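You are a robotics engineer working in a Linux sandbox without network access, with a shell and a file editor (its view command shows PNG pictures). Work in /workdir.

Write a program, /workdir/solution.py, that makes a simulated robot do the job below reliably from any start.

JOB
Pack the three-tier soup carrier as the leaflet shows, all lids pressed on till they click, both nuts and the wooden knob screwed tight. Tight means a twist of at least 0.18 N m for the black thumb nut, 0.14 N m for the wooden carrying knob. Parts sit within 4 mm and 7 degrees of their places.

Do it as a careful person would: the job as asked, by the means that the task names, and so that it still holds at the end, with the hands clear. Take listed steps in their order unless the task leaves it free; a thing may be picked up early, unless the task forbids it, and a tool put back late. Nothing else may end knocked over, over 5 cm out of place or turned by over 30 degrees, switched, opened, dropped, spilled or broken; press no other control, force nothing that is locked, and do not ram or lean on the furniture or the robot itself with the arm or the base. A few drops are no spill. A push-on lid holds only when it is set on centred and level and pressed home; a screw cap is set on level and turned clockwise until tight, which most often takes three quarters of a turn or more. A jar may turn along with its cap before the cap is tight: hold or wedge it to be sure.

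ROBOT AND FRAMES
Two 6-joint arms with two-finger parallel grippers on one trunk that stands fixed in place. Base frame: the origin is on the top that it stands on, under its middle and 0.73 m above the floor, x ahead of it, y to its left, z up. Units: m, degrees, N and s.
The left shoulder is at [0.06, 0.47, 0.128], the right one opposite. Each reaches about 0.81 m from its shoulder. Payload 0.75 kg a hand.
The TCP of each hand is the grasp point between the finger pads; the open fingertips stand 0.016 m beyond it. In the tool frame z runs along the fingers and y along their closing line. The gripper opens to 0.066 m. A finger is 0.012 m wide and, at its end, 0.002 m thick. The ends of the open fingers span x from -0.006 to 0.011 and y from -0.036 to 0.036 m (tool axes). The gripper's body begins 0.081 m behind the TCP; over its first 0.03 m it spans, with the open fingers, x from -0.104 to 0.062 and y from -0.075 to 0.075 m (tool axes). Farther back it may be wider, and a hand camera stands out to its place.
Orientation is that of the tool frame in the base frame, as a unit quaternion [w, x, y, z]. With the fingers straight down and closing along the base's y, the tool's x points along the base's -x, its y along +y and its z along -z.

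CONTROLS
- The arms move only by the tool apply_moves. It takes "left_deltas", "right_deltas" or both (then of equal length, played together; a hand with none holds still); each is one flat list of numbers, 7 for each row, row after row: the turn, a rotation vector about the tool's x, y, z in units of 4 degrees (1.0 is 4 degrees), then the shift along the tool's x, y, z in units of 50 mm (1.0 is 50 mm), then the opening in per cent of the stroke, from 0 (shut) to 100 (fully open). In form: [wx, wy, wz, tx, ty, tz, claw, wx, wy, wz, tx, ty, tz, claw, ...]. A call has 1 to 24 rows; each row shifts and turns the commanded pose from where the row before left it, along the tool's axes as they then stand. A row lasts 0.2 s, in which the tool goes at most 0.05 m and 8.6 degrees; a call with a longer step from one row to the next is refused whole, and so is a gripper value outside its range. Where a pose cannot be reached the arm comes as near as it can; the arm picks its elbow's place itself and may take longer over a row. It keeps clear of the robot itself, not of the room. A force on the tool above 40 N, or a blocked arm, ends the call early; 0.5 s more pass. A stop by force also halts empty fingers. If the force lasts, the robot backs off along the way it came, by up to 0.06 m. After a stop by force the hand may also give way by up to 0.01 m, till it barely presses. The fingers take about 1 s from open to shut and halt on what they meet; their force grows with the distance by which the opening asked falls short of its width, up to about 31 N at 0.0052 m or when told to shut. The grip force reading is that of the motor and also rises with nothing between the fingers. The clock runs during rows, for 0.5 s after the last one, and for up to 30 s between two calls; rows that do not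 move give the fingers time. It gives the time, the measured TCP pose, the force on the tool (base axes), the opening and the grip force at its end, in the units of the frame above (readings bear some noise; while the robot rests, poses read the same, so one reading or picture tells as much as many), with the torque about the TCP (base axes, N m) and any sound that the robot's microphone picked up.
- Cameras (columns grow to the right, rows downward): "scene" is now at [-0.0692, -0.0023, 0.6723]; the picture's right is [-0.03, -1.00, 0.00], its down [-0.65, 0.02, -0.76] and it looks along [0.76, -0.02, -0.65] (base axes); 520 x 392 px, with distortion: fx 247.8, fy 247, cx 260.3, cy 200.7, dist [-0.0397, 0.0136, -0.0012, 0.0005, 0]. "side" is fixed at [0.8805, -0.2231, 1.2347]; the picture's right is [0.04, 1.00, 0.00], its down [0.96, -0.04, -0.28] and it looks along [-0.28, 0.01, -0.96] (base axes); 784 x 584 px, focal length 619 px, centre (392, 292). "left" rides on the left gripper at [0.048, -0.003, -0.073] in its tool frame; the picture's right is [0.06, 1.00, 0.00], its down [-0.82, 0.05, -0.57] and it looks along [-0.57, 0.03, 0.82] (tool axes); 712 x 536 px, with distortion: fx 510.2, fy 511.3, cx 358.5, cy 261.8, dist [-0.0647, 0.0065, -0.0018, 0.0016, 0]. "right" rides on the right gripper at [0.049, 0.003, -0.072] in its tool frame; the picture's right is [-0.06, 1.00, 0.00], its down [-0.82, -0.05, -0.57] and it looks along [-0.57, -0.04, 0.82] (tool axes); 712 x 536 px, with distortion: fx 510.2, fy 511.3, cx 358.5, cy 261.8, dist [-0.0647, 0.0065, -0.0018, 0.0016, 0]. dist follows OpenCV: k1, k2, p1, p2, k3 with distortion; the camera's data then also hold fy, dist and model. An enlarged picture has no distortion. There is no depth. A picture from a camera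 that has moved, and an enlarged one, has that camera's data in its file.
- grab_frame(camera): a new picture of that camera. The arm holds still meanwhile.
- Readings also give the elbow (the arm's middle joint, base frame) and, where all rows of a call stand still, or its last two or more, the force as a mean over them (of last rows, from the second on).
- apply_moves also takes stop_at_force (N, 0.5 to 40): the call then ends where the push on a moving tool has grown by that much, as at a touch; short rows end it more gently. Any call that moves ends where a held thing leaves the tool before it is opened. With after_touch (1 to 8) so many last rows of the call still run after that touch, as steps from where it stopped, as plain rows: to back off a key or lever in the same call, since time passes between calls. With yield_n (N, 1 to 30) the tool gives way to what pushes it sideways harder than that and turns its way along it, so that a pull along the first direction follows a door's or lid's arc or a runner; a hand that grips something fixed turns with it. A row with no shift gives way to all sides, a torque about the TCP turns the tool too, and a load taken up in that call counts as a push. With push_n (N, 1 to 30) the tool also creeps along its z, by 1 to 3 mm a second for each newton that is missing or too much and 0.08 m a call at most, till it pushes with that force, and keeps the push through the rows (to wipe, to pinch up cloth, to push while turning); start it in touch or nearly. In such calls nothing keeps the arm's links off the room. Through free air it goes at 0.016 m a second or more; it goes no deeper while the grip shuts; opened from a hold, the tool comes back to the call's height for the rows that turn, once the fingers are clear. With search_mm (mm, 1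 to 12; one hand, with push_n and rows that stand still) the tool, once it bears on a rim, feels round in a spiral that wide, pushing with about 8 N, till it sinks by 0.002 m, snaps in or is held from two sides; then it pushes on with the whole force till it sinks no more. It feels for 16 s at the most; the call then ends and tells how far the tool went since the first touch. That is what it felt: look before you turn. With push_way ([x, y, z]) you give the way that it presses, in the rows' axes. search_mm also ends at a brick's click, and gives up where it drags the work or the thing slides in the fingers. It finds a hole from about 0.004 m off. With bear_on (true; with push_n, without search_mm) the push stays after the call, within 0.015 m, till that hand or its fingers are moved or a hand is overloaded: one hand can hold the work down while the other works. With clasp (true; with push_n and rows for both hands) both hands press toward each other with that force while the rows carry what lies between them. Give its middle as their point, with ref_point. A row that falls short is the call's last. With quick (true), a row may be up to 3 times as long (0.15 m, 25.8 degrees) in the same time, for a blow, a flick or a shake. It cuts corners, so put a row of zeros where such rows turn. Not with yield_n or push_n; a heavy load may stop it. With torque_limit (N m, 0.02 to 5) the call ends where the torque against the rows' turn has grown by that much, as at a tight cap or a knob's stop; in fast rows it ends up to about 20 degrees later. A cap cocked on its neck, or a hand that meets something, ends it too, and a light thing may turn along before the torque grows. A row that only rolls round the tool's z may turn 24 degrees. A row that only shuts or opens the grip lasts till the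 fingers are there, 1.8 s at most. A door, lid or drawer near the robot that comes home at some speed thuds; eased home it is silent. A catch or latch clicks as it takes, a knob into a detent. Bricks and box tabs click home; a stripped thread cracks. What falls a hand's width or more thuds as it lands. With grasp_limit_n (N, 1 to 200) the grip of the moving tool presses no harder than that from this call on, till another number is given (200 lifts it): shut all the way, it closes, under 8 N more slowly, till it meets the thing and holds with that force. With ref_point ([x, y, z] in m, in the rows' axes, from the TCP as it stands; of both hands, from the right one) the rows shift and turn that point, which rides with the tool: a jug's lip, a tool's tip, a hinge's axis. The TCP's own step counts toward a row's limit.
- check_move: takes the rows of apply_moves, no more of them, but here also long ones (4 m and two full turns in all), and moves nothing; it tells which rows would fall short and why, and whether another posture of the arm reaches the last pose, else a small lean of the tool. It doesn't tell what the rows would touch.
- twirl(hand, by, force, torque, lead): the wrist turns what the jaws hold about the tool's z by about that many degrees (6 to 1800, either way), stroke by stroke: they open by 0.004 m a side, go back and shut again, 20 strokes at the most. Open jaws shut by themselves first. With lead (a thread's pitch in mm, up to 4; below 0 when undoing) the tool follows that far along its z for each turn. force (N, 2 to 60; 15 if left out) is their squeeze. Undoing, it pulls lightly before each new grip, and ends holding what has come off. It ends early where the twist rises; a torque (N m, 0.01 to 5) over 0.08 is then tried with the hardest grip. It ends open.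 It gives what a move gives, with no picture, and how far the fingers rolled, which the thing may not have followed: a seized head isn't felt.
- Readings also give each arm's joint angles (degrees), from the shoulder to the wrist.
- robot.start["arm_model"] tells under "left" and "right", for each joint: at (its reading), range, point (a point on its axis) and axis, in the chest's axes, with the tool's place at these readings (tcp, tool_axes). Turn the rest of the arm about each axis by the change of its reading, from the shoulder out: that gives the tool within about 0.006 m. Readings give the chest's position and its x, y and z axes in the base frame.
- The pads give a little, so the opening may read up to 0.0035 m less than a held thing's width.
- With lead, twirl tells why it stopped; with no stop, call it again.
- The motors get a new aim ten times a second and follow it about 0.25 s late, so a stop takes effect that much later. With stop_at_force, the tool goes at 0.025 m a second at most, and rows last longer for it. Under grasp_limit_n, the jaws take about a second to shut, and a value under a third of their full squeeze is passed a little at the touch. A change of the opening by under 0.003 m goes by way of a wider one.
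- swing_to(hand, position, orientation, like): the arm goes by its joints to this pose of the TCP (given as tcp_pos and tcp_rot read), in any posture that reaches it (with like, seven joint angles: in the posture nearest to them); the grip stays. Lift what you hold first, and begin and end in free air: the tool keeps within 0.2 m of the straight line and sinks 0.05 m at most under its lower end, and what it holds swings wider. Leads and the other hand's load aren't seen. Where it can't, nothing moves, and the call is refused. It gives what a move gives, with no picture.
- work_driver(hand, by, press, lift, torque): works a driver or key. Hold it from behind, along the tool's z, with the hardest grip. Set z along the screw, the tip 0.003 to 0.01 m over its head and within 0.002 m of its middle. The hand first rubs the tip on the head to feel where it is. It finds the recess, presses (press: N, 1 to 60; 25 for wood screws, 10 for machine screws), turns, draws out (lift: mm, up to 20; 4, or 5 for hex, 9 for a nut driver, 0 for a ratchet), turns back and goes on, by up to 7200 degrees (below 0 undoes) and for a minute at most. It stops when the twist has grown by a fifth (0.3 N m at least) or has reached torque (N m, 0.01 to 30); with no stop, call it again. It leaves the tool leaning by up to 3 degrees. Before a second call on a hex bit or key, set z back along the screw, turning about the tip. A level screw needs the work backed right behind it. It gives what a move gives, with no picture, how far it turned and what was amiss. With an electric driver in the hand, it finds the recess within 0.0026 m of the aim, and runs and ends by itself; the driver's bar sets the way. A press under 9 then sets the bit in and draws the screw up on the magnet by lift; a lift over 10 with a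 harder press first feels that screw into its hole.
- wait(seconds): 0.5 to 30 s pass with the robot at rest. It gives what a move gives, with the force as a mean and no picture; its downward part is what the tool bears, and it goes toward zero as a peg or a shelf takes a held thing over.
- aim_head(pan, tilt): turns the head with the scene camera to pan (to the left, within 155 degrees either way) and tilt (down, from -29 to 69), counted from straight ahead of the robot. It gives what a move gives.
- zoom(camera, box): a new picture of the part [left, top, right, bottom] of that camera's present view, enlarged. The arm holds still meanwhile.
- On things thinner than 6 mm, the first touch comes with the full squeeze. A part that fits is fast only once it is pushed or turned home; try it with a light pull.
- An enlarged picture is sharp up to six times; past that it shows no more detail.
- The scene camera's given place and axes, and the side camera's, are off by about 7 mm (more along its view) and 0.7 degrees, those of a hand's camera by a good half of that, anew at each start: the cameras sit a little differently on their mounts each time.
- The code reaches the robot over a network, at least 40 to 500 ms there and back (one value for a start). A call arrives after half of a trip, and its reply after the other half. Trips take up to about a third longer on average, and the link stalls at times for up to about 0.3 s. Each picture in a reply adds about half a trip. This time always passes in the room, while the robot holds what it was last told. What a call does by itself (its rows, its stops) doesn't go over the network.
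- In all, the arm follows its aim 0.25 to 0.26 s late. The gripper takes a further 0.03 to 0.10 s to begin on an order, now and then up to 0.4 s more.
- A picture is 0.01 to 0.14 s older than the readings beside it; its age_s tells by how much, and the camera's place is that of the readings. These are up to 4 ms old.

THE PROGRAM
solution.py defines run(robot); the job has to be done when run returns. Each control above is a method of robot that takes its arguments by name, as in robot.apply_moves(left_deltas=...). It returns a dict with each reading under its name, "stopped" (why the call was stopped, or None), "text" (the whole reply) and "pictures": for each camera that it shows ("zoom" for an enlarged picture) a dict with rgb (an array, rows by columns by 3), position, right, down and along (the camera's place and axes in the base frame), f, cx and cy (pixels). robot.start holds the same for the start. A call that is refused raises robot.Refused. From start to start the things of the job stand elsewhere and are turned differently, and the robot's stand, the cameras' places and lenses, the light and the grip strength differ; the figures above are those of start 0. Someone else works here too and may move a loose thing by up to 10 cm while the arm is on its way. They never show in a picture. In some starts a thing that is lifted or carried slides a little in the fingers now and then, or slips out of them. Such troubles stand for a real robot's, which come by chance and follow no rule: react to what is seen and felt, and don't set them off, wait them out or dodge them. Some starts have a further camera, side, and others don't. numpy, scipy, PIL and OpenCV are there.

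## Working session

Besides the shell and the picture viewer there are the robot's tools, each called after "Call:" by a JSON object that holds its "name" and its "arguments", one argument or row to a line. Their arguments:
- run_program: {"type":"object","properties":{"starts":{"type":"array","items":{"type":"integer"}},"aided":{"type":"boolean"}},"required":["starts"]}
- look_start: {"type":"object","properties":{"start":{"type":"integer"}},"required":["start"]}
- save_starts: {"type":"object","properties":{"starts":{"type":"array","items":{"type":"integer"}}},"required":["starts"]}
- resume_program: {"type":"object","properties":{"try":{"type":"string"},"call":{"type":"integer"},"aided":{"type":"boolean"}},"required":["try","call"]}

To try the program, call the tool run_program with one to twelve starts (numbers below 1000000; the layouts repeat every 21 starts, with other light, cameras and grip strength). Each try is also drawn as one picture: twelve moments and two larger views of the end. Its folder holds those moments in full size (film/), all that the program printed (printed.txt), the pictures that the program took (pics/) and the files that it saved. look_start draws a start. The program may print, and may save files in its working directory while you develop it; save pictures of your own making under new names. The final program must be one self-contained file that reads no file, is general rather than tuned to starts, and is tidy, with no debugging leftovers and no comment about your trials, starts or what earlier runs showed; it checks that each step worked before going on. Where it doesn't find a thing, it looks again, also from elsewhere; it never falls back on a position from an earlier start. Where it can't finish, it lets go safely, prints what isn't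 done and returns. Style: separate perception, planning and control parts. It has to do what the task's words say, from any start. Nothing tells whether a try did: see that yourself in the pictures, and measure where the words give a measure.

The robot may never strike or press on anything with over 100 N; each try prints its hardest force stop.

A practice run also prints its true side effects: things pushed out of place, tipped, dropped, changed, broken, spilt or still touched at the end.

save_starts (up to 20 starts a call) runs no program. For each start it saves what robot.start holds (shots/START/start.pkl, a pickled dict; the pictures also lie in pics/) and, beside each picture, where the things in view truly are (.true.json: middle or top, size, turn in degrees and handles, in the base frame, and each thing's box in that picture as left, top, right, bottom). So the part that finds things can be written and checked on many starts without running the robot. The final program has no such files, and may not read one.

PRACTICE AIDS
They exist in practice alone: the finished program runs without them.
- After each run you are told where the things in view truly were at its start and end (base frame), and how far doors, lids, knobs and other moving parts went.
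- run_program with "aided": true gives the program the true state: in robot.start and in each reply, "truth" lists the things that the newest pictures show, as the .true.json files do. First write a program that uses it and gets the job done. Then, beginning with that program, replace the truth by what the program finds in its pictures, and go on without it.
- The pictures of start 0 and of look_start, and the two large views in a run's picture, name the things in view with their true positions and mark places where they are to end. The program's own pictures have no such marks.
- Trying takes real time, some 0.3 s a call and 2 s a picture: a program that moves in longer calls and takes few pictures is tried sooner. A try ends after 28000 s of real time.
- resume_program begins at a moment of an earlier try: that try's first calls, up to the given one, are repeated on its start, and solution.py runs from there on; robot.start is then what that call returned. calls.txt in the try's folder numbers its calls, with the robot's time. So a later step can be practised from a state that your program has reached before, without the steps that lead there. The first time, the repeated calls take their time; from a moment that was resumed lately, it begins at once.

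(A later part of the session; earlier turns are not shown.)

```bash
cd /workdir && wc -l src/*.py && cat solution.py && cat dev/harness.py && cat dev/ed.py
```

```text
   318 src/a_geometry.py
   108 src/b_kinematics.py
   116 src/c_parts.py
   339 src/d_vision.py
   209 src/e_belief.py
   297 src/f_world.py
   172 src/g_paths.py
   441 src/h_grips.py
   198 src/i_control.py
   151 src/j_looking.py
   332 src/k_skills.py
   105 src/l_job.py
  2786 total
import sys;sys.path.insert(0,'/workdir/dev')
from harness import *
def run(robot):
    main(robot)
"""Dev wrapper: logging to log.txt, overlays in ov/, checkpoints for resume."""
import os;os.environ['OMP_NUM_THREADS']=os.environ['OPENBLAS_NUM_THREADS']='1'
import sys,pickle,time,re,glob,shutil,traceback
if os.path.basename(os.getcwd())!='workdir' and not os.path.exists('src'): shutil.copytree('/workdir/src','src',ignore=shutil.ignore_patterns('__pycache__'))
sys.path.insert(0,os.path.abspath('src'));sys.dont_write_bytecode=True
from l_job import *
import c_parts,l_job,k_skills,h_grips,j_looking
cv2.setNumThreads(1);np.set_printoptions(precision=1,suppress=True,linewidth=200,floatmode='fixed')
class S: n=0;clock=0;log=None;robot=None;job=None;last=None;cams={}
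UN=np.repeat([MM,DEG],3)
def f1(v): return '['+' '.join('%.1f'%x for x in np.ravel(v))+']'
def log(*a):
    if S.log is None: S.log=open('log.txt','w',buffering=1)
    print(S.n,'%.0fs'%S.clock,*[f1(x) if isinstance(x,np.ndarray) else x for x in a],file=S.log)
class Spy:
    def __init__(s,r): s.r=r;s.start=r.start;s.Refused=r.Refused
    def __getattr__(s,name):
        def f(**a):
            S.n+=1
            try: r=getattr(s.r,name)(**a)
            except s.Refused as e: log('REFUSED',name,e);raise
            S.last=r
            if 'clock' in r:
                S.clock=r['clock']
                ex=[x for x in r['text'].split('\n') if not re.match(r'(clock|left_|right_|chest|head pan|left joints allow|right joints allow|stops so far)',x) and 'mean' not in x]
                if ex: log('TEXT',name,ex)
            return r
        return f
class P(pickle.Pickler):
    def persistent_id(s,o):
        if isinstance(o,Kind): return next((k for k,v in vars(c_parts).items() if v is o),'sq%f'%(2*o.shape.high[1]))
        if isinstance(o,Spy): return 'robot'
        if isinstance(o,(Patch,Shape)): return 'none'
class U(pickle.Unpickler):
    def persistent_load(s,k): return S.robot if k=='robot' else None if k=='none' else squashed(ROLL,float(k[2:])) if k[:2]=='sq' else getattr(c_parts,k)
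def mark(job,name):
    S.unables=0
    if 'clock' not in S.last: job.worker.driver.call('wait',seconds=.5)
    os.makedirs('ck',exist_ok=True);P(open(f'ck/{S.n}_{S.clock:.1f}_{name}.pkl','wb')).dump(job);log('MARK',name,'cpu',round(time.process_time()))
    if name=='surveyed': P(open('world.pkl','wb')).dump(job.world);log('missing',[t.name for t in job.world.things if not t.found])
def wrapm(cls,name,before=None,after=None):
    o=getattr(cls,name)
    def f(*a,**k):
        c=before and before(*a,**k)
        r=o(*a,**k)
        if after: after(c,r,*a,**k)
        return r
    setattr(cls,name,f)
def overlay(W,v,fits):
    im=v.rgb[...,::-1].copy();p=Patch.__new__(Patch);p.view,p.pose,p.rgb,p.f,p.centre=v,v.pose,v.rgb,v.f,v.centre
    for t,f in fits.items():
        px=p.outline(f.kind.shape,t.pose if f.good else getattr(f,'pose',t.pose),f.things[v],4)[1]
        for x,y in np.rint(px).astype(int): im[y,x]=(0,255,0) if f.good else (0,0,255)
    os.makedirs('ov',exist_ok=True);cv2.imwrite(f'ov/{S.n}.jpg',im,[cv2.IMWRITE_JPEG_QUALITY,92,cv2.IMWRITE_JPEG_SAMPLING_FACTOR,cv2.IMWRITE_JPEG_SAMPLING_FACTOR_444])
def obs(c,fits,W,v,things,sought=None):
    if getattr(S,'target',None) not in fits: return
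    f=fits[S.target];bad=[f'{t.name} q{g.quality:.2f} v{g.seen:.2f} s{g.surprise:.0f}' for t,g in fits.items() if t is not S.target and not g.good and g.seen>.3]
    log('    see',v.camera.name,S.target.name,'ok' if f.good else 'faint' if f.passable else 'BAD',f'q{f.quality:.2f} v{f.seen:.2f} s{f.surprise:.1f}',f.change/UN,f'+{sum(g.good for g in fits.values())-f.good}',*bad);overlay(W,v,fits)
wrapm(World,'observe',None,obs)
wrapm(Looker,'look',lambda s,t,*a,**k:setattr(S,'target',t),lambda *a,**k:setattr(S,'target',None))
wrapm(Driver,'settle',lambda s,h,tool,pts,*a,**k:(S.n,(apply(h.arm.pose,pts)-apply(tool,pts)).mean(0)/MM),lambda c,r,s,h,tool,pts,*a,**k:log('    settle',S.n-c[0],c[1],'->',(apply(h.arm.pose,pts)-apply(tool,pts)).mean(0)/MM) if S.n>c[0] else 0)
wrapm(Driver,'sink',lambda s,h,d:apply(h.arm.pose,PAD),lambda c,r,s,h,d:log('    sink %.1f'%(d/MM),(apply(h.arm.pose,PAD)-c)/MM,'F',np.array(s.reading[h.side+'_ft_force'])))
wrapm(Driver,'set_fingers',None,lambda c,r,s,hs,o,*a,**k:o or log('    fingers',np.array([h.arm.opening/MM for h in hs])))
def gdesc(g): return 'pitch %.0f at %s'%(np.arctan2(-g.tool[2,0],-g.tool[2,2])/DEG,f1(g.tool[:3,3]/MM))
wrapm(Worker,'take',lambda s,m:log('MOVE',m.thing.name,s.hands[m.arm].side,gdesc(m.grip),'cost %.1f/%.1f'%(m.take.cost,m.cost),m.thing.pose[:3,3]/MM,'tilt %.0f'%(tilt_of(m.thing.pose)/DEG),'->',m.goal[:3,3]/MM,'SEAT' if m.last else 'rest'))
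wrapm(Worker,'pass_gate',None,lambda c,r,s,h,g,*a:log('  gate',r,difference(h.held.pose,nearest_likeness(h.held.kind,g.pose,h.held.pose))/UN))
wrapm(Driver,'relax',lambda s,hs:[log('    force',np.array(s.reading[h.side+'_ft_force']),'z %.1f'%(h.arm.pose[2,3]/MM)) for h in hs])
wrapm(Driver,'push',None,lambda c,r,s,h,f:log('    push',f,apply(h.arm.pose,TIP)/MM,'F',np.array(s.reading[h.side+'_ft_force'])))
wrapm(Worker,'approach',None,lambda c,r,s,t:log('FASTEN',t.name,r[0].side,gdesc(r[1]),'cost %.1f'%r[2].cost,t.pose[:3,3]/MM))
wrapm(Worker,'stroke',None,lambda c,r,s,h,t,g,tool,span,*e:log('  stroke',np.array(span)/DEG,e[0],'%.2f'%e[1],'-> %.0f'%(r[0]/DEG),r[1],t.relative[:3,3]/MM,s.world.of(FRAME)[0].pose[:2,3]/MM))
wrapm(Job,'fill',None,lambda c,r,j,s,k:s.part.found and s.part.parent is s.base and log('SEAT',s.kind.name,r,difference(s.part.pose,nearest_likeness(s.kind,s.pose,s.part.pose))/UN))
wrapm(Worker,'let_go',lambda s,h,place,base=None:log('    letgo',(h.held.pose-place)[:3,3]/MM,'tilt %.0f'%(tilt_of(h.held.pose)/DEG)))
wrapm(Looker,'find_again',lambda s,t:log('FIND',t.name,t.last_spot/MM),lambda c,r,s,t:log('FOUND',t.name,t.pose[:3,3]/MM,'tilt %.0f'%(tilt_of(t.pose)/DEG)))
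k_skills.print=l_job.print=log
def rec_(c,r,s,aims,**k):
    with open('servo.pkl','ab') as f:
        for h in aims: pickle.dump(dict(n=S.n,t0=c[1],t=S.clock,side=h.side,q0=c[0][h][0],aim0=c[0][h][1],aims=np.array(aims[h]),q=h.arm.q,tau=h.arm.chain.weight_torques(h.arm.q,h.arm.load),who=[x.name for x in traceback.extract_stack()[-6:-1]],opt=k,ft=np.r_[s.reading[h.side+'_ft_force'],s.reading[h.side+'_ft_torque']]),f)
oi=Unable.__init__
def ui(s,*a):
    oi(s,*a)
    if any(f.name=='go_to_any' for f in traceback.extract_stack()): return
    log('UNABLE',*a,[f.name for f in traceback.extract_stack()[-5:-1]]);S.unables=getattr(S,'unables',0)+1
    if S.unables>getattr(S,'most',99): raise KeyError('too many')
Unable.__init__=ui
Job.mark=mark
def load(robot):
    S.robot=Spy(robot);S.last=robot.start;S.clock=robot.start['clock']
    for f in sorted(glob.glob('/workdir/runs/*/ck/*.pkl'),key=lambda f:(round(abs(float(os.path.basename(f).split('_')[1])-S.clock),1),-os.path.getmtime(f)))[:6]:
        job=U(open(f,'rb')).load();r=job.worker.driver.reading
        if max(norm(np.subtract(r[h+'_tcp_pos'],robot.start[h+'_tcp_pos'])) for h in SIDES)<.003:
            S.n=int(os.path.basename(f).split('_')[0]);S.job=job;[vars(c).setdefault('sums',.01*np.eye(6,7)) for c in job.world.cameras.values()];log('resumed',f);return job
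    raise Exception('no checkpoint')
def main(robot,resume=None):
    S.most=1 if robot.start['clock']>1 else 5
    try:
        if robot.start['clock']>1: job=load(robot);(resume or Job.go_on)(job)
        else: S.robot=Spy(robot);S.job=Job(S.robot);S.job.run()
    except Exception: log(traceback.format_exc()[-900:]);print(traceback.format_exc()[-100:])
def sub(f,a,b):
    import glob
    f=glob.glob(f'/workdir/src/{f}*.py')[0] if len(f)==1 else f
    s=open(f).read();assert s.count(a)==1,(f,s.count(a),a);open(f,'w').write(s.replace(a,b))
def redef(f,name,new):
    """replace a def/class (name or Class.method) by new text"""
    import glob,ast
    f=glob.glob(f'/workdir/src/{f}*.py')[0];s=open(f).read();n=ast.parse(s)
    for part in name.split('.'): n=[x for x in n.body if getattr(x,'name',0)==part][0]
    L=s.split('\n');a=min([n.lineno]+[d.lineno for d in n.decorator_list])-1
    L[a:n.end_lineno+(0 if new else 1)]=new.strip('\n').split('\n') if new else [];open(f,'w').write('\n'.join(L))
```

```bash
cd /workdir && cat src/k_skills.py src/l_job.py
```

```text
from j_looking import *

# =============================================================================
# Control: taking, placing, pressing and screwing
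# =============================================================================

SQUEEZES = {ROLL: 3, POT: 14, PHIAL: 14}
HOVER, PROBE = 3 * MM, 3.5 * MM
GROPING = ((0, 0), (0, 0), (1, 0), (-1, 0), (0, 0.8), (0, -0.8), (0, 0), (2, 0), (-2, 0))
PRESSING_FORCES = (10, 15, 20, 25, 29, 32)
TIGHTENING_TORQUES = {NUT: 0.27, KNOB: 0.22}
THREAD_TURN = 6.1 * 2 * np.pi
SLANT_DRAG = 0.15


def guide_points(thing):
    """The points of a held thing that have to meet their places, in the tool frame."""
    reach = ROD_X * MM if thing.kind.period and thing.kind is not SPOON else 0
    return apply(thing.relative, [[reach, 0, 0], [-reach, 0, 0]])


def height_over(thing, place):
    return (apply(thing.parent.pose, guide_points(thing))[:, 2] - place.pose[2, 3]).max()


def fits_grip(kind, grip, opening):
    """Tells whether shut fingers stand as they do around such a thing."""
    least = 0.6 * grip.width if kind is ROLL else max(grip.width - 6 * MM, 0.4 * grip.width)
    return least < opening < grip.width + 4 * MM


class Worker:
    """The skills of the hands. Each one checks its result, and raises Unable where that is not as it should be."""

    def __init__(self, robot):
        self.driver = Driver(robot)
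        self.looker = Looker(self.driver)
        self.world, self.filter, self.hands = self.driver.world, self.driver.world.filter, self.driver.hands

    def check(self, hand, thing, spread, all_eyes=False):
        """Looks at a thing that may have moved by spread, and then allows for more; tells whether it was found."""
        for stretch in (1, 4):
            self.filter.loosen(thing, stretch * spread)
            if self.looker.look(thing, hand, all_eyes or stretch > 1):
                return True
        return False

    def check_held(self, hand, spread, all_eyes=False):
        if not fits_grip(hand.held.kind, hand.grip, hand.arm.opening) or not self.check(hand, hand.held, spread, all_eyes):
            raise Unable(f"the {hand.held.name} is not in the hand as it should be")

    def check_standing(self, hand, thing, spread, all_eyes=False):
        if not self.check(hand, thing, spread, all_eyes):
            self.looker.strays.add(thing)
        if self.looker.strays:
            raise Unable(f"the {next(iter(self.looker.strays)).name} is not where it was")

    def inspect(self, hand, thing, tool, spread, all_eyes=False):
        """Takes the open hand, turned about as the tool pose, to where it sees a thing well, and checks the thing."""
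        hand.opening = FULL_OPENING
        self.looker.go_to_any(hand, viewpoints(self.world, hand.arm, thing, tool))
        self.check_standing(hand, thing, spread, all_eyes)

    def reach_for(self, hand, thing, end, opening):
        """Brings the open fingers down around a thing, with a last look on the way."""
        hand.opening, grip = opening, inverse(thing.pose) @ end.tool
        self.driver.travel(hand, shifted(end.tool, end.rise * UP))
        for rise in (min(end.rise, 0.025), 0):
            tool = shifted(end.tool, apply(thing.pose @ grip, PAD) - apply(end.tool, PAD) + rise * UP)
            self.driver.slide(hand, tool)
            self.driver.settle(hand, tool, [PAD], (1.8 if rise and end.cost < 1.2 else 1.1) * MM)
            if rise and thing.kind in SMALL_KINDS:
                self.check_standing(hand, thing, sigmas(0.3, 0.1, 0.1, 0.1))

    def take(self, move):
        thing, grip, hand = move.thing, move.grip, self.hands[move.arm]
        self.looker.use(hand)
        self.inspect(hand, thing, move.take.tool, sigmas(0.7, 0.1, 0.2, 0.7))
        thing.grips_tried.append(move.way)
        end = plan_end(self.world, hand.arm, thing, likenesses(thing.kind, thing.pose), grip, move.spread)
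        if end is NO_END:
            raise Unable(f"there is no room or reach for the hand at the {thing.name}")
        self.reach_for(hand, thing, end, grip.width + move.spread)
        self.driver.set_fingers([hand], 0, SQUEEZES.get(thing.kind, 200))
        if not fits_grip(thing.kind, grip, hand.arm.opening):
            self.driver.set_fingers([hand], grip.width + move.spread)
            raise Unable(f"the fingers missed the {thing.name}")
        self.note_grasp(hand, thing, grip)
        hand.origin = end._replace(tool=hand.arm.pose)
        self.driver.lift(hand, end.tool[2, 3] + end.rise)
        self.check_held(hand, sigmas(1, 1, 2.5, 2.5) * (1 if thing.kind in SMALL_KINDS else 1.4), thing.kind not in SMALL_KINDS)
        return hand

    def note_grasp(self, hand, thing, grip):
        """From now on the thing rides with the hand, drawn to the middle between the fingers."""
        self.filter.attach(thing, hand.arm)
        thing.relative = nearest_likeness(thing.kind, thing.relative, inverse(grip.tool))
        thing.relative = shifted(thing.relative, apply(thing.relative @ grip.tool, PAD) * [0, -1, 0])
        thing.guise = squashed(ROLL, hand.arm.opening) if thing.kind is ROLL else None
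        hand.held, hand.grip, thing.seated = thing, grip, False
        hand.arm.load = (thing.kind.mass, apply(thing.relative, thing.kind.shape.middle))

    def note_release(self, hand, base):
        self.filter.attach(hand.held, base)
        hand.held.guise = hand.held = hand.grip = hand.arm.load = None

    def hover(self, hand, gate):
        """The tool pose that has the held thing just over a gate."""
        thing, arm = hand.held, hand.arm
        q = posture_for(arm, nearest_likeness(thing.kind, gate.pose, thing.pose) @ inverse(thing.relative))
        return arm.tool(arm.lowered(q, -HOVER))

    def lower(self, hand, place, level):
        """Lowers the held thing to a level above a place, or until it bears on something."""
        for _ in range(2):
            if height_over(hand.held, place) > level + 0.7 * MM:
                self.driver.sink(hand, height_over(hand.held, place) - level)

    def pass_gate(self, hand, gate, aside):
        """Lines the held thing up over an edge, or so many plays aside, and lowers it past; tells whether it went."""
        thing, across = hand.held, unit(hand.arm.pose[:3, 1] * [1, 1, 0])
        self.check_held(hand, sigmas(0.3, 0.3, 0.4, 0.4), True)
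        tool = shifted(self.hover(hand, gate), gate.play * (aside[0] * np.cross(UP, across) + aside[1] * across))
        self.driver.settle(hand, tool, guide_points(thing), 0.35 * gate.play)
        self.lower(hand, gate, -PROBE)
        self.check_held(hand, sigmas(0.7, 1, 1.5, 1), thing.kind not in SMALL_KINDS)
        if height_over(thing, gate) + thing.kind.foot * tilt_of(inverse(gate.pose) @ thing.pose) < -0.3 * PROBE:
            return True
        self.driver.sink(hand, height_over(thing, gate) - HOVER - MM)
        self.filter.loosen(gate.base, sigmas(0.5, 0.05, 0.1, 0.1))
        return False

    def insert(self, hand, end, seat, drop):
        """Lowers the held thing through the gates of its seat, and lets it go at drop above that."""
        thing = hand.held
        self.driver.travel(hand, shifted(end.tool, end.rise * UP))
        self.check_held(hand, sigmas(0.7, 0.7, 1.2, 1.2), True)
        if any(seat.base.rides_on(stray) for stray in self.looker.strays):
            raise Unable("the carrier is not where it was")
        for gate in seat.gates:
            if gate.pose[2, 3] > seat.pose[2, 3] + drop + MM:
                self.driver.slide(hand, shifted(self.hover(hand, gate), HOVER * UP))
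                if not any(self.pass_gate(hand, gate, aside) for aside in GROPING):
                    raise Unable(f"the {thing.name} does not go in")
        tool = shifted(nearest_likeness(thing.kind, seat.pose, thing.pose), drop * UP) @ inverse(thing.relative)
        if hand.arm.pose[2, 3] > tool[2, 3] + 0.035:
            self.driver.slide(hand, shifted(tool, HOVER * UP), 0.35)
        if seat.proud:
            self.lower(hand, seat, drop - 0.5 * MM)
        else:
            self.driver.settle(hand, tool, guide_points(thing), 0.8 * MM if drop else seat.play, MM, 8 if drop else 2)
        self.let_go(hand, shifted(seat.pose, seat.proud * UP), seat.base)
        if thing.kind is ROLL:
            self.centre(hand, thing, seat)
        self.leave(hand, thing, end)

    def centre(self, hand, roll, seat):
        """Shifts a roll that lies under the open fingers to the middle of its compartment."""
        for tolerance in np.array([1.3, 1.6, 2, 2.3]) * MM:
            if not self.check(hand, roll, sigmas(1.8, 0.3, 1, 1), True):
                return
            miss = seat.pose[:2, 3] - roll.pose[:2, 3]
            if not tolerance < norm(miss) < 0.01 or tilt_of(roll.pose) > 15 * DEG:
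                return
            self.driver.set_fingers([hand], 0, SQUEEZES[ROLL])
            self.note_grasp(hand, roll, Grip(make_pose(UP * 0.018, inverse(roll.pose)[:3, :3] @ hand.arm.pose[:3, :3]), 0.035, 0, 0))
            tool = shifted(hand.arm.pose, (seat.pose - roll.pose)[:3, 3] * [1, 1, 0])
            self.driver.settle(hand, tool, guide_points(roll), 0.6 * MM, attempts=5)
            self.let_go(hand, seat.pose, seat.base)

    def approach(self, thing):
        """Brings a hand to where it can press or turn a part home; returns it with its grip and end."""
        cost, arm, grip, end = best_fastening(self.world, thing.kind, thing.pose)
        if cost == np.inf:
            raise Unable(f"no hand can fasten the {thing.name}")
        hand = self.hands[arm]
        if hand not in self.looker.busy:
            self.looker.use(hand)
            self.inspect(hand, thing, end.tool, sigmas(0.3, 0.3, 0.3, 0.3))
        hand.opening = grip.width + SPREAD_TO_TWIST if grip.width else 4 * MM
        self.driver.travel(hand, shifted(end.tool, end.rise * UP))
        self.driver.slide(hand, end.tool)
        return hand, grip, end

    def withdraw(self, hand, end, seat):
        """Takes the hand off a part that it has fastened, and looks how that sits."""
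        self.driver.lift(hand, end.tool[2, 3] + end.rise)
        self.filter.loosen(self.world.of(FRAME)[0], sigmas(0.5, 0.01, 0.01, 0.3))
        self.inspect(hand, seat.part, end.tool, sigmas(1, 1.5, 1.5, 1), True)

    def press(self, seat):
        """Presses a lid with the fingertips, ever harder until it clicks."""
        lid, clicks = seat.part, self.driver.clicks
        hand, _, end = self.approach(lid)
        self.driver.settle(hand, end.tool, [TIP], 1.2 * MM)
        self.driver.sink(hand, 5 * MM)
        for force in PRESSING_FORCES:
            if self.driver.clicks == clicks:
                self.driver.push(hand, force)
        if self.driver.clicks > clicks:
            lid.relative = make_pose([*lid.relative[:2, 3], seat.relative[2, 3]])
        self.driver.fix_aim(hand)
        self.withdraw(hand, end, seat)

    def stroke(self, hand, thing, grip, tool, span, squeeze, torque, pace):
        """Grips a screwed part anew, turns it over a span of the wrist's roll or up to a torque, and lets go.

        Returns how far the wrist rolled, and whether it was the torque that stopped it.
        """
        start = tool @ make_pose(axes=rot_z(span[0]))
        self.driver.roll(hand, posture_for(hand.arm, start)[5] - hand.arm.q[5], 20 * DEG)
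        self.driver.settle(hand, start, [PAD], MM)
        self.driver.set_fingers([hand], 0, squeeze)
        gripped, before = fits_grip(thing.kind, grip, hand.arm.opening), hand.arm.q[5]
        if gripped:
            self.driver.sink(hand, MM)
            stopped = self.driver.roll(hand, min(span[1] - span[0], (MOST_ROWS - 1) * pace), pace, torque_limit=torque)
        self.driver.set_fingers([hand], grip.width + SPREAD_TO_TWIST)
        if not gripped:
            raise Unable(f"the fingers missed the {thing.name}")
        if stopped:
            self.driver.fix_aim(hand)
        return hand.arm.q[5] - before, "torque" in (stopped or "")

    def screw(self, seat):
        """Runs a nut or the knob down with a light grip and tightens it with a hard one; tells whether it is tight."""
        thing = seat.part
        hand, grip, end = self.approach(thing)
        offset, room = end.tool[:3, 3] - thing.pose[:3, 3], Room(self.world, hand.arm)
        drag = np.sin(tilt_of(end.tool)) * SLANT_DRAG
        turned = stops = 0
        while stops < 3 and turned < 1.6 * THREAD_TURN:
            tool = make_pose(thing.pose[:3, 3] + offset, end.tool[:3, :3])
            span = stroke_range(room, tool, hand.opening, 0.1 if turned < np.pi or stops else 0.25)
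            if stops or turned > 1.25 * THREAD_TURN:
                effort = (200, TIGHTENING_TORQUES[thing.kind] + 2 * drag, (2 if stops else 8) * DEG)
            else:
                effort = (14, 0.1 + drag, 13.5 * DEG)
            rolled, stopped = self.stroke(hand, thing, grip, tool, np.clip(span, -25 * DEG, 25 * DEG) if stops else span, *effort)
            turned, stops = turned + max(rolled, 10 * DEG), (stops + 1) * stopped
            self.filter.loosen(self.world.of(FRAME)[0], sigmas(0.6, 0.01, 0.01, 0.4))
            self.check_standing(hand, thing, sigmas(0.2, 0.7, 0.7, 0.1))
        self.driver.roll(hand, posture_for(hand.arm, end.tool)[5] - hand.arm.q[5], 20 * DEG)
        self.withdraw(hand, end, seat)
        return seat.holds_part()

    def let_go(self, hand, place, base=None):
        """Opens the fingers. The thing is taken to come to rest level with a place."""
        thing = hand.held
        self.driver.set_fingers([hand], hand.grip.width + SPREAD_TO_LEAVE)
        self.note_release(hand, base)
        pose = make_pose([*thing.pose[:2, 3], place[2, 3]], nearest_likeness(thing.kind, place, thing.pose)[:3, :3])
        thing.relative = inverse(base.pose) @ pose if base else pose

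    def leave(self, hand, thing, end):
        """Takes the open fingers up from around a thing, and checks how that has come to rest."""
        self.driver.rise(hand, 0.012)
        self.driver.lift(hand, end.tool[2, 3] + end.rise)
        self.inspect(hand, thing, end.tool, sigmas(1.5, 1, 1.5, 1.5), True)

    def put_down(self, hand, end):
        """Sets the held thing down at a resting place."""
        thing = hand.held
        goal = end.tool @ thing.relative
        self.driver.travel(hand, shifted(end.tool, end.rise * UP))
        self.check(hand, thing, sigmas(1, 1, 1.5, 1.5))
        self.driver.slide(hand, shifted(goal, -0.5 * MM * UP) @ inverse(thing.relative), 0.35)
        slouch = hand.grip.slouch
        self.let_go(hand, shifted(goal @ make_pose(axes=rot_y(-slouch)), -UP * thing.kind.foot * np.sin(slouch)))
        self.leave(hand, thing, end)

    def carry(self, frame, station):
        """Lifts the frame by its rods with both hands, and sets it down at the station."""
        grips = {self.hands[arm]: grip for arm, grip in plan_carry(self.world, frame, station).items()}
        self.looker.busy = set(grips)
        for hand, grip in grips.items():
            self.inspect(hand, frame, frame.pose @ grip.tool, sigmas(0.7, 0.1, 0.05, 0.7))
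        for hand, grip in grips.items():
            self.reach_for(hand, frame, End(0, frame.pose @ grip.tool, ROD_RISE), 0.035)
        try:
            self.driver.set_fingers(grips, 0)
            if not all(fits_grip(FRAME, grip, hand.arm.opening) for hand, grip in grips.items()):
                raise Unable("the fingers missed the frame")
            legs = carrying_legs(grips, frame.pose, station)
            for hand in grips:
                hand.arm.load = (FRAME.mass / 2, PAD)
            self.driver.follow(legs, 0.35)
            frame.relative = station
        finally:
            for hand in grips:
                hand.arm.load = None
            self.driver.relax(grips)
            self.driver.set_fingers(grips, 0.04)
        for hand in grips:
            self.driver.lift(hand, hand.arm.pose[2, 3] + ROD_RISE)
        for hand, grip in grips.items():
            self.inspect(hand, frame, frame.pose @ grip.tool, sigmas(2, 0.1, 0.05, 1.5))

    def look_again(self, thing):
        """Looks from other sides at where a thing was believed to be; tells whether it is there after all."""
        for hand in sorted(self.hands.values(), key=lambda hand: norm(hand.arm.chain.shoulder - thing.middle)):
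            self.looker.use(hand)
            hand.opening = FULL_OPENING
            above = make_pose(thing.middle, next(lookouts_on(hand, thing.middle[:2]))[:3, :3])
            if self.looker.go_to_any(hand, viewpoints(self.world, hand.arm, thing, above)):
                return self.check(hand, thing, sigmas(2, 1, 2, 2), True)
        return False

    def free_hands(self):
        """Takes the hands up from whatever they are at, and puts down what they hold."""
        for hand in list(self.looker.busy):
            if thing := hand.held:
                self.driver.set_fingers([hand], 0, SQUEEZES.get(thing.kind, 200))
                if not fits_grip(thing.kind, hand.grip, hand.arm.opening):
                    hand.opening = hand.grip.width + SPREAD_TO_LEAVE
                    self.note_release(hand, None)
                    self.looker.strays.add(thing)
                    thing.lose()
            self.driver.lift(hand, hand.arm.pose[2, 3] + clearing_rise(Room(self.world, hand.arm), hand.load))
            if hand.held:
                end = plan_rest(self.world, hand.arm, hand.held, hand.grip)
                self.put_down(hand, end if end.cost < 5 else hand.origin)

    def recover(self):
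        """After a mishap: frees the hands, and finds whatever has strayed."""
        self.free_hands()
        while self.looker.strays:
            thing = next(iter(self.looker.strays))
            if thing.found and not self.look_again(thing):
                thing.lose()
            if not thing.found:
                self.looker.find_again(thing)
from k_skills import *

# =============================================================================
# The job
# =============================================================================

TRIES = 12


class Job:
    """Sets the frame where the hands can work in it, and packs it step by step."""

    def __init__(self, robot):
        self.worker = Worker(robot)
        self.world = self.worker.world
        self.frame = self.world.of(FRAME)[0]
        self.plan, self.seats = None, []

    def persist(self, step, *arguments):
        """Repeats a step until it tells that it is done, recovering from mishaps on the way."""
        trouble = None
        for _ in range(TRIES):
            try:
                if trouble:
                    self.worker.recover()
                    trouble = None
                if step(*arguments):
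                    return
            except Unable as mishap:
                trouble = mishap
        raise trouble or Unable("it does not come right")

    def set_aside(self, thing):
        move = plan_move(self.world, thing, self.plan.finishes[thing.kind], self.plan.reserved)
        hand = self.worker.take(move)
        self.worker.put_down(hand, plan_leave(self.world, move))
        return True

    def move_frame(self):
        for thing in self.world.of(*SMALL_KINDS):
            if thing.found and self.plan.in_the_way(thing):
                self.persist(self.set_aside, thing)
        self.worker.carry(self.frame, self.plan.station)
        return True

    def choose_part(self, kind):
        """A loose part of a kind, if possible one that is easy to take."""
        if not loose(self.world, kind):
            self.worker.looker.seek(next(thing for thing in self.world.of(kind) if not thing.found))
        things = loose(self.world, kind)
        return next((thing for thing in things[:-1] if first_stop(self.world, thing).costs.min() < 5), things[-1])

    def bring(self, seat):
        """Makes one move of a part toward its seat."""
        thing = seat.part = seat.part if seat.part and seat.part.found else self.choose_part(seat.kind)
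        move = plan_move(self.world, thing, last_stop(rooms_without(self.world, thing), seat))
        drop = move.goal[2, 3] - seat.pose[2, 3]
        hand = self.worker.take(move)
        end = plan_leave(self.world, move)
        if move.last:
            self.worker.insert(hand, end, seat, drop)
        else:
            self.worker.put_down(hand, end)

    def fill(self, seat, clicks):
        """Does the next thing that a seat needs; tells whether it needs no more."""
        clicked = seat.kind in (POT_LID, STEEL_LID) and self.worker.driver.clicks > clicks
        if clicked or not seat.proud and seat.holds_part():
            return True
        if not seat.holds_part(seat.proud):
            if seat.part and seat.part.parent is seat.base:
                seat.tolerance = min(seat.tolerance + 0.4 * MM, 3.8 * MM)
            self.bring(seat)
        elif seat.kind in (NUT, KNOB):
            return self.worker.screw(seat)
        else:
            self.worker.press(seat)
        return False

    def run(self):
        self.worker.looker.survey()
        self.mark('surveyed')
        self.go_on()

    def go_on(self):
        if not self.plan:
            self.plan = plan_station(self.world)
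            for thing in self.plan.early:
                self.persist(self.set_aside, thing)
            self.persist(self.move_frame)
            for thing in self.plan.late:
                if thing not in self.plan.early:
                    self.persist(self.set_aside, thing)
            self.mark('carried')
        for number, seat in enumerate(leaflet_seats(self.frame)):
            if number < len(self.seats):
                seat.part = self.seats[number].part
                continue
            self.persist(self.fill, seat, self.worker.driver.clicks)
            self.world.note_seated(seat.part, seat.relative)
            self.seats.append(seat)
            self.mark('done')

    def mark(self, name):
        pass
```

```bash
cd /workdir && cat src/c_parts.py src/g_paths.py
```

```text
from b_kinematics import *

# -----------------------------------------------------------------------------
# The kinds of things on the table, each drawn with its foot at the origin
# -----------------------------------------------------------------------------

ROD_X = 74
SOCKET_Y = -73.9
BOARD_TOP = 0.009
BOARD_HALF = np.array([0.165, 0.165])


class Kind:
    """What things of one kind have in common.

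    paints: colours, each with points of the surface that show it.
    period: the turn after which the thing looks the same; 0 if it is round.
    foot: the radius of the face that it stands on, if that is round.
    match: how well pictures must match for such a thing to count as found.
    """

    def __init__(self, name, count, solids, paints, period=0.0, foot=0.0, mass=0.02, match=0.42):
        self.name, self.count, self.period, self.foot = name, count, period, foot * MM
        self.mass, self.match = mass, match
        self.shape = Shape(*solids)
        self.paints = {colour: np.vstack(points) for colour, points in paints.items()}
        self.radius = self.shape.high[:2].max()
        self.height = self.shape.high[2]
        self.surface = self.shape.surface(self.shape.radius / 8, self.shape.radius / 6)
        self.skin = self.shape.surface(max(2.5 * MM, self.shape.radius / 45), 12 * MM)
        self.bulk = Shape(tube(0, foot + 3, -5, self.height / MM)) if foot else self.shape

    def __deepcopy__(self, memo):
        return self

    def stances(self, toppled=False):
        """The axes with which such a thing may stand, or else lie."""
        if toppled:
            turns = np.arange(0, 2 * np.pi, 0.009 / self.shape.radius)
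            return [rot_z(turn) @ rot_x(np.pi / 2) for turn in turns] + [rot_x(np.pi)]
        return [rot_z(turn) for turn in ([0] if self.foot else np.arange(0, self.period, 0.009 / self.radius))]


def tin(name, colour, fittings, mass, **paints):
    body = Lathe([(0, 0), (56, 0), (56.3, 4.2), (60, 4.2), (60, 50.1), (57.5, 50.1), (57.5, 4.5), (0, 4.5)])
    ears = [solid for x in (1, -1) for solid in (tube(7.4, 10.1, 37, 41.4, (x * ROD_X, 0)),
                                                 box((x * 59.5, x * 65), (-4, 4), (37, 41.4)))]
    paints = {colour: [ring(60, 16), ring(60, 30)], "grey": [ring(57.5, 44)], **paints}
    return Kind(name, 1, [body, *ears, *fittings], paints, np.pi, 56, mass, match=0.3)


def squashed(kind, width):
    """A soft, round thing as it looks when it is squeezed to that width along its y."""
    corners = np.vstack([ring(*station, 24) for station in kind.shape.solids[0].profile / MM]) - kind.shape.middle
    stretch = min(width / 2 / kind.radius, 1) ** np.array([-0.16, 0.9, -0.16])
    return Kind(kind.name, 1, [Hull((corners * stretch + kind.shape.middle) / MM)], {})


def strip(start, end):
    return np.linspace(start, end, 8) * MM


FRAME = Kind("frame", 1, [
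    Lathe([(0, 0), (85, 0), (85.8, 1), (85.8, 7), (85, 8), (0, 8)]),
    *(Lathe([(0, 8), (5.2, 8), (5.2, 170), (2.7, 170), (2.7, 187), (0, 187)], (x, 0)) for x in (ROD_X, -ROD_X)),
    box((-10, 10), (SOCKET_Y - 5.5, SOCKET_Y + 5.5), (8, 42)),
    box((-7.2, 7.2), (SOCKET_Y - 2.8, SOCKET_Y + 2.8), (41.9, 42.01))],
    {"steel": [ring(30, 8), ring(60, 8)]}, 2 * np.pi, 85, 1.4)
BLUE_TIN = tin("blue tin", "blue", [box((-57.6, 57.6), (-1.1, 1.1), (5, 24.4)),
                                    box((-1.1, 1.1), (-57.6, 57.6), (5, 24.4))], 0.15)
GREEN_TIN = tin("green tin", "green", [*(tube(22.5, 25, 5, 10.1, (x, 0)) for x in (28, -28)),
                                       *(tube(11, 13.5, 5, 16, (0, y)) for y in (39, -39))], 0.15)
RED_TIN = tin("red tin", "red", [tube(0, 57.6, 7, 31)], 0.3, yellow=[ring(20, 31), ring(42, 31)])
STEEL_LID = Kind("steel lid", 1, [
    Lathe([(0, 0), (56, 0), (56, 5.2), (60.2, 5.2), (60.2, 7), (13.8, 7), (13.8, 24), (0, 24)])],
    {"steel": [ring(35, 7), ring(52, 7)], "black": [ring(13.8, 16), ring(7, 24)]}, foot=56, mass=0.1)
YOKE = Kind("yoke", 1, [
    box((-88, 88), (-12, 12), (0, 4.2)), tube(0, 2.7, 4.2, 17),
    *(tube(0, 4, 4.1, 4.21, (x, 0)) for x in (ROD_X, -ROD_X))],
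    {"steel": [strip((-62, y, 4.2), (62, y, 4.2)) for y in (-6, 6)]}, np.pi, mass=0.08, match=0.48)
SPOON = Kind("spoon", 1, [
    box((-5.9, 5.9), (-1.5, 1.5), (0, 104)),
    Hull([(r * x * 16, y, 125 + r * z * 22.3) for x, z, _ in ring(1000, 0, 24)
          for r, y in ((1, 0), (0.7, 2.2), (0.7, -2.2))])],
    {"grey": [strip((0, y, 115), (0, y, 138)) for y in (-2.2, 2.2)]}, np.pi, match=0.55)
POT_LID = Kind("pot lid", 2, [Lathe([(0, 0), (24.3, 0), (24.4, 13.3), (23.2, 15.1), (0, 15.1)])],
               {"orange": [ring(10, 15.1), ring(19, 15.1), ring(24.4, 8)]}, foot=24.3)
POT = Kind("pot", 2, [Lathe([(0, 0), (21, 0), (21, 29.1), (17.9, 29.1), (17.9, 20.5), (0, 20.5)])],
           {"white": [ring(21, 23), ring(19.5, 29.1)], "chutney": [ring(9, 20.5)]}, foot=21, mass=0.04)
ROLL = Kind("roll", 4, [Lathe([(0, 0), (14.6, 0), (18.5, 4.3), (19.4, 13), (17.2, 21), (12.4, 27), (0, 30)])],
            {"crust": [ring(17.2, 21), ring(12.4, 27), ring(5, 29)]}, foot=16, match=0.48)
KNOB = Kind("knob", 1, [Lathe([(0, 0), (13, 0), (17.8, 12), (18.8, 23.6), (16, 31), (9, 33.8), (0, 33.8)])],
            {"brown": [ring(18.2, 16), ring(17.4, 27.5), ring(8, 33.8)]}, foot=13)
PHIAL = Kind("phial", 2, [Lathe([(0, 0), (9, 0), (9, 26.7), (9.6, 26.7), (9.6, 37), (9, 37.7), (0, 37.7)])],
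             {"yellow": [ring(9, 10), ring(9, 20)], "black": [ring(9.6, 32), ring(5, 37.7)]}, foot=9, match=0.35)
NUT = Kind("nut", 2, [Lathe([(3.3, 0), (14.1, 0), (14.55, 1.6), (14.55, 12.3), (13.05, 14.4), (3.3, 14.4)])],
           {"black": [ring(14.1, 7), ring(10, 14.4)]}, foot=13.5)
PART_KINDS = (FRAME, BLUE_TIN, GREEN_TIN, RED_TIN, STEEL_LID, YOKE, SPOON, POT_LID, POT, ROLL, KNOB, PHIAL, NUT)
# What a hand's camera may see of a thing from so near by that the rest is out of view.
DETAILS = {FRAME: [Kind("socket", 1, FRAME.shape.solids[3:], {}),
                   *(Kind("stud", 1, [tube(0, 2.7, 176, 187, (x, 0))], {}) for x in (ROD_X, -ROD_X))],
           YOKE: [Kind("stud", 1, YOKE.shape.solids[1:2], {})]}

BOARD = Kind("board", 2, [box((-165, 165), (-165, 165), (0, 9))],
             {"wood": [strip((-150, y, 9), (150, y, 9)) for y in (-150, -75, 0, 75, 150)]}, np.pi, match=0.25)
LEAFLET = Kind("leaflet", 1, [
    slab([(0, 3), (-3.5, 1), (-147, 262), (-150.5, 260)], 210), box((-190, 0), (-210, 210), (0, 3)),
    *(Hull([(x, y + side, z) for x, z in ((-5, 3), (-180, 3), (-127, 220)) for side in (-1.5, 1.5)])
      for y in (-125, 125))],
    {"grey": [strip((x, -200, 3), (x, 200, 3)) for x in (-30, -90)]}, 2 * np.pi, match=0.25)
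RESTS = Kind("yoke rests", 1, [box((x - 6, x + 6), (-15.5, 15.5), (-8, 0)) for x in (46, -46)], {})
HOLDER = Kind("spoon holder", 1, [box((-10, 10), (-5.5, 5.5), (0, 34))],
              {"brown": [strip((-7, y, 6), (7, y, 28)) for y in (-5.5, 5.5)]}, np.pi)
HELD_SPOON = Kind("spoon holder", 1, [*HOLDER.shape.solids, *SPOON.shape.solids],
                  {colour: [points] for kind in (HOLDER, SPOON) for colour, points in kind.paints.items()},
                  np.pi, match=0.3)
from f_world import *

# =============================================================================
# Planning: clearance and paths
# =============================================================================

FAR = 0.02
TRAVEL_MARGIN = 0.018
WALL_Y = 0.625
CHANCE = np.random.default_rng(0)
FINGER_CORNERS = np.vstack([solid.corners for solid in FINGERS[1].solids])
PALM_CORNERS = np.vstack([solid.corners for solid in PALM.solids])
HAND_SKINS = {shape: shape.surface(8 * MM, 15 * MM) for shape in (*FINGERS.values(), PALM)}
LINK_SKIN = unit(grid([-1] * 3, [1] * 3, 0.5)) * LINK_RADIUS
ARM_BASE_SKIN = Lathe([(0, -128), (105, -128), (105, -108), (70, -108), (70, -40), (50, 25), (0, 25)]).surface(0.015, 0.015)


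class Unable(Exception):
    """A step cannot be done as it was meant to be."""


class Room:
    """What one arm has to keep clear of: the things as they stand now, and any further points."""

    def __init__(self, world, arm, but=None, with_other_arm=True, further=()):
        self.arm = arm
        points = [apply(thing.pose, thing.kind.skin) for thing in world.known()
                  if thing is not but and thing.kind is not BOARD and not thing.rides_on(arm)]
        points += [*further, *(other.chain.shoulder + ARM_BASE_SKIN for other in world.arms.values())]
        for other in (other for other in world.arms.values() if with_other_arm and other is not arm):
            points += [apply(pose, HAND_SKINS[shape]) for shape, pose in hand_solids(other.pose, other.opening)]
            points += [bone + LINK_SKIN for bone in other.chain.bones(other.q)]
        self.points = np.vstack(points)
        self.columns = np.array(self.points.T, np.float32, order="C")
        self.tree = cKDTree(self.points, balanced_tree=False)
        self.boards = [inverse(board.pose) for board in world.of(BOARD) if board.found]

    def above_ground(self, points):
        """The distance of each point from the table, the boards and the wall."""
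        gaps = np.minimum(points[:, 2], WALL_Y - points[:, 1])
        for board in self.boards if gaps.min() < FAR + BOARD_TOP else ():
            gaps = np.minimum(gaps, BOARD.shape.solids[0].distance(apply(board, points)))
        return gaps

    def around_hand(self, tool, opening):
        """The clearances of the fingers from things, of the fingers from the ground, and of the palm."""
        back = inverse(tool).astype(np.float32)
        x, y, z = back[:3, :3] @ self.columns + back[:3, 3:]
        near = np.flatnonzero((np.abs(x + 0.025) < 0.107) & (np.abs(y) < 0.095) & (np.abs(z + 0.08) < 0.116))
        x, y, z = x[near], np.abs(y[near]), z[near]
        corners = FINGER_CORNERS + [0, opening / 2, 0]
        ground = self.above_ground(apply(tool, np.vstack([corners, corners * [1, -1, 1], PALM_CORNERS])))
        return (FINGERS[1].distance(np.array([x, y - opening / 2, z]).T, FAR), ground[:2 * len(corners)].min(),
                min(PALM.distance(np.array([x, y, z]).T, FAR), ground[2 * len(corners):].min()))

    def around_links(self, q):
        return self.tree.query(self.arm.chain.bones(q)[4:], distance_upper_bound=FAR + LINK_RADIUS)[0].min() - LINK_RADIUS

    def clearance(self, q, opening, load):
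        """The clearance of the whole arm; load is None, or the kind of a held thing with its pose in the tool frame."""
        tool = self.arm.tool(q)
        least = min(*self.around_hand(tool, opening), self.around_links(q))
        if load:
            points = apply(tool @ load[1], load[0].surface[::2])
            least = min(least, self.tree.query(points, distance_upper_bound=FAR)[0].min(), self.above_ground(points).min())
        return least


def wrist_of(tool):
    return tool[:3, 3] - WRIST_TO_TCP * tool[:3, 2]


def posture_for(arm, tool):
    if (q := arm.nearest_joints(tool)) is None:
        raise Unable("the place is out of reach")
    return q


def follow(arm, tools):
    """The joint path through a row of tool poses, or None if the arm cannot follow them."""
    path = []
    for tool in tools:
        q = arm.nearest_joints(tool)
        if q is None or path and np.abs(q - path[-1]).max() > 30 * DEG:
            return None
        path.append(q)


def line(arm, end):
    """The joint path that takes the tool straight to a pose, or None."""
    change = difference(end, arm.pose)
    count = int(norm(change[:3]) / 0.01 + norm(change[3:]) / (5 * DEG)) + 2
    path = follow(arm, (changed(arm.pose, change * share) for share in np.linspace(0, 1, count)[1:]))
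    return None if path is None else np.vstack([arm.q, path])


def clearing_rise(room, load):
    """How far the hand has to go straight up to be clear of everything."""
    for rise in np.arange(0, 0.2, 0.01):
        q = room.arm.nearest_joints(shifted(room.arm.pose, rise * UP))
        if q is not None and room.clearance(q, room.arm.opening, load) > TRAVEL_MARGIN / 2:
            break
    return rise


def leg(arm, start, end, level):
    """The joint path between two postures; with level, a held thing is not tipped on the way."""
    first, last = arm.tool(start), arm.tool(end)
    shares = np.linspace(0, 1, int(norm(last[:3, 3] - first[:3, 3]) / 0.02 + np.abs(end - start).max() / (10 * DEG)) + 2)
    path = start + np.outer(shares, end - start)
    if level is None:
        return path
    tools = []
    for q, share in zip(path, shares):
        tool = arm.tool(q)
        up = unit((1 - share) * first[:3, :3] @ level + share * last[:3, :3] @ level)
        axes = shortest_turn(tool[:3, :3] @ level, up) @ tool[:3, :3]
        wrist = np.r_[wrist_of(tool)[:2], (1 - share) * wrist_of(first)[2] + share * wrist_of(last)[2]]
        tools.append(make_pose(wrist + WRIST_TO_TCP * axes[:, 2], axes))
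    return follow(arm, tools)


def detours(arm, q, scattered):
    """Postures with the tool raised and drawn in from where q has it, and so many more scattered around there."""
    tool = arm.tool(q)
    inward = unit((arm.chain.shoulder - tool[:3, 3]) * [1, 1, 0])
    tools = [shifted(tool, inward * back + UP * rise) for back in (0, 0.05, 0.14) for rise in (0, 0.03, 0.065, 0.12, 0.2, 0.28)]
    tools += [changed(tool, change) for change in CHANCE.normal(size=(scattered, 6)) * sigmas(50, 50, 0, 35) + [0, 0, 0.04, 0, 0, 0]]
    postures = (arm.nearest_joints(tool, (5 if arm.load else 25) * DEG) for tool in tools[1:] if tool[2, 3] < 0.42)
    return [posture for posture in postures if posture is not None]


def route(room, start, end, opening, load):
    """A short way between two postures, as a list of joint paths, with the widest margin that there is room for."""
    for share, scattered in ((1, 0), (0.6, 0), (0.6, 25), (0.3, 40)):
        nodes = np.array([start, end, *detours(room.arm, start, scattered), *detours(room.arm, end, scattered)])
        if paths := route_through(room, nodes, opening, load, share * TRAVEL_MARGIN):
            return paths
    raise Unable("there is no clear way")


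def route_through(room, nodes, opening, load, margin):
    """The shortest clear way from the first node to the second, or None. Near those two, the margin may be less."""
    arm = room.arm
    places = np.array([arm.tool(q)[:3, 3] for q in nodes])
    lengths = norm(places[:, None] - places) + 0.05 * norm(nodes[:, None] - nodes) + 0.04
    lengths *= 1 + 3 * bool(load) * (places[:, None, 2] + places[:, 2])
    tight = np.array([room.clearance(q, opening, load) for q in nodes[:2]]) - 2 * MM

    def clear(q):
        away = norm(arm.tool(q)[:3, 3] - places[:2]) + 0.05 * norm(q - nodes[:2])
        return room.clearance(q, opening, load) > min(margin, *(tight + margin * away / 0.15))

    for node in (node for node, q in enumerate(nodes) if not clear(q)):
        lengths[node] = lengths[:, node] = 0
    legs = {}
    while True:
        before = dijkstra(lengths, indices=0, return_predecessors=True)[1]
        if before[1] < 0:
            return None
        steps = [(before[1], 1)]
        while steps[0][0] != 0:
            steps.insert(0, (before[steps[0][0]], steps[0][0]))
        for step in (step for step in steps if step not in legs):
            path = leg(arm, *nodes[list(step)], load[1][:3, 2] if load else None)
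            if path is None or not all(clear(q) for q in (*path[2:-1:3], *path[1:-1:3], *path[3:-1:3])):
                lengths[step] = 0
                break
            legs[step] = path
        else:
            return [legs[step] for step in steps]
```

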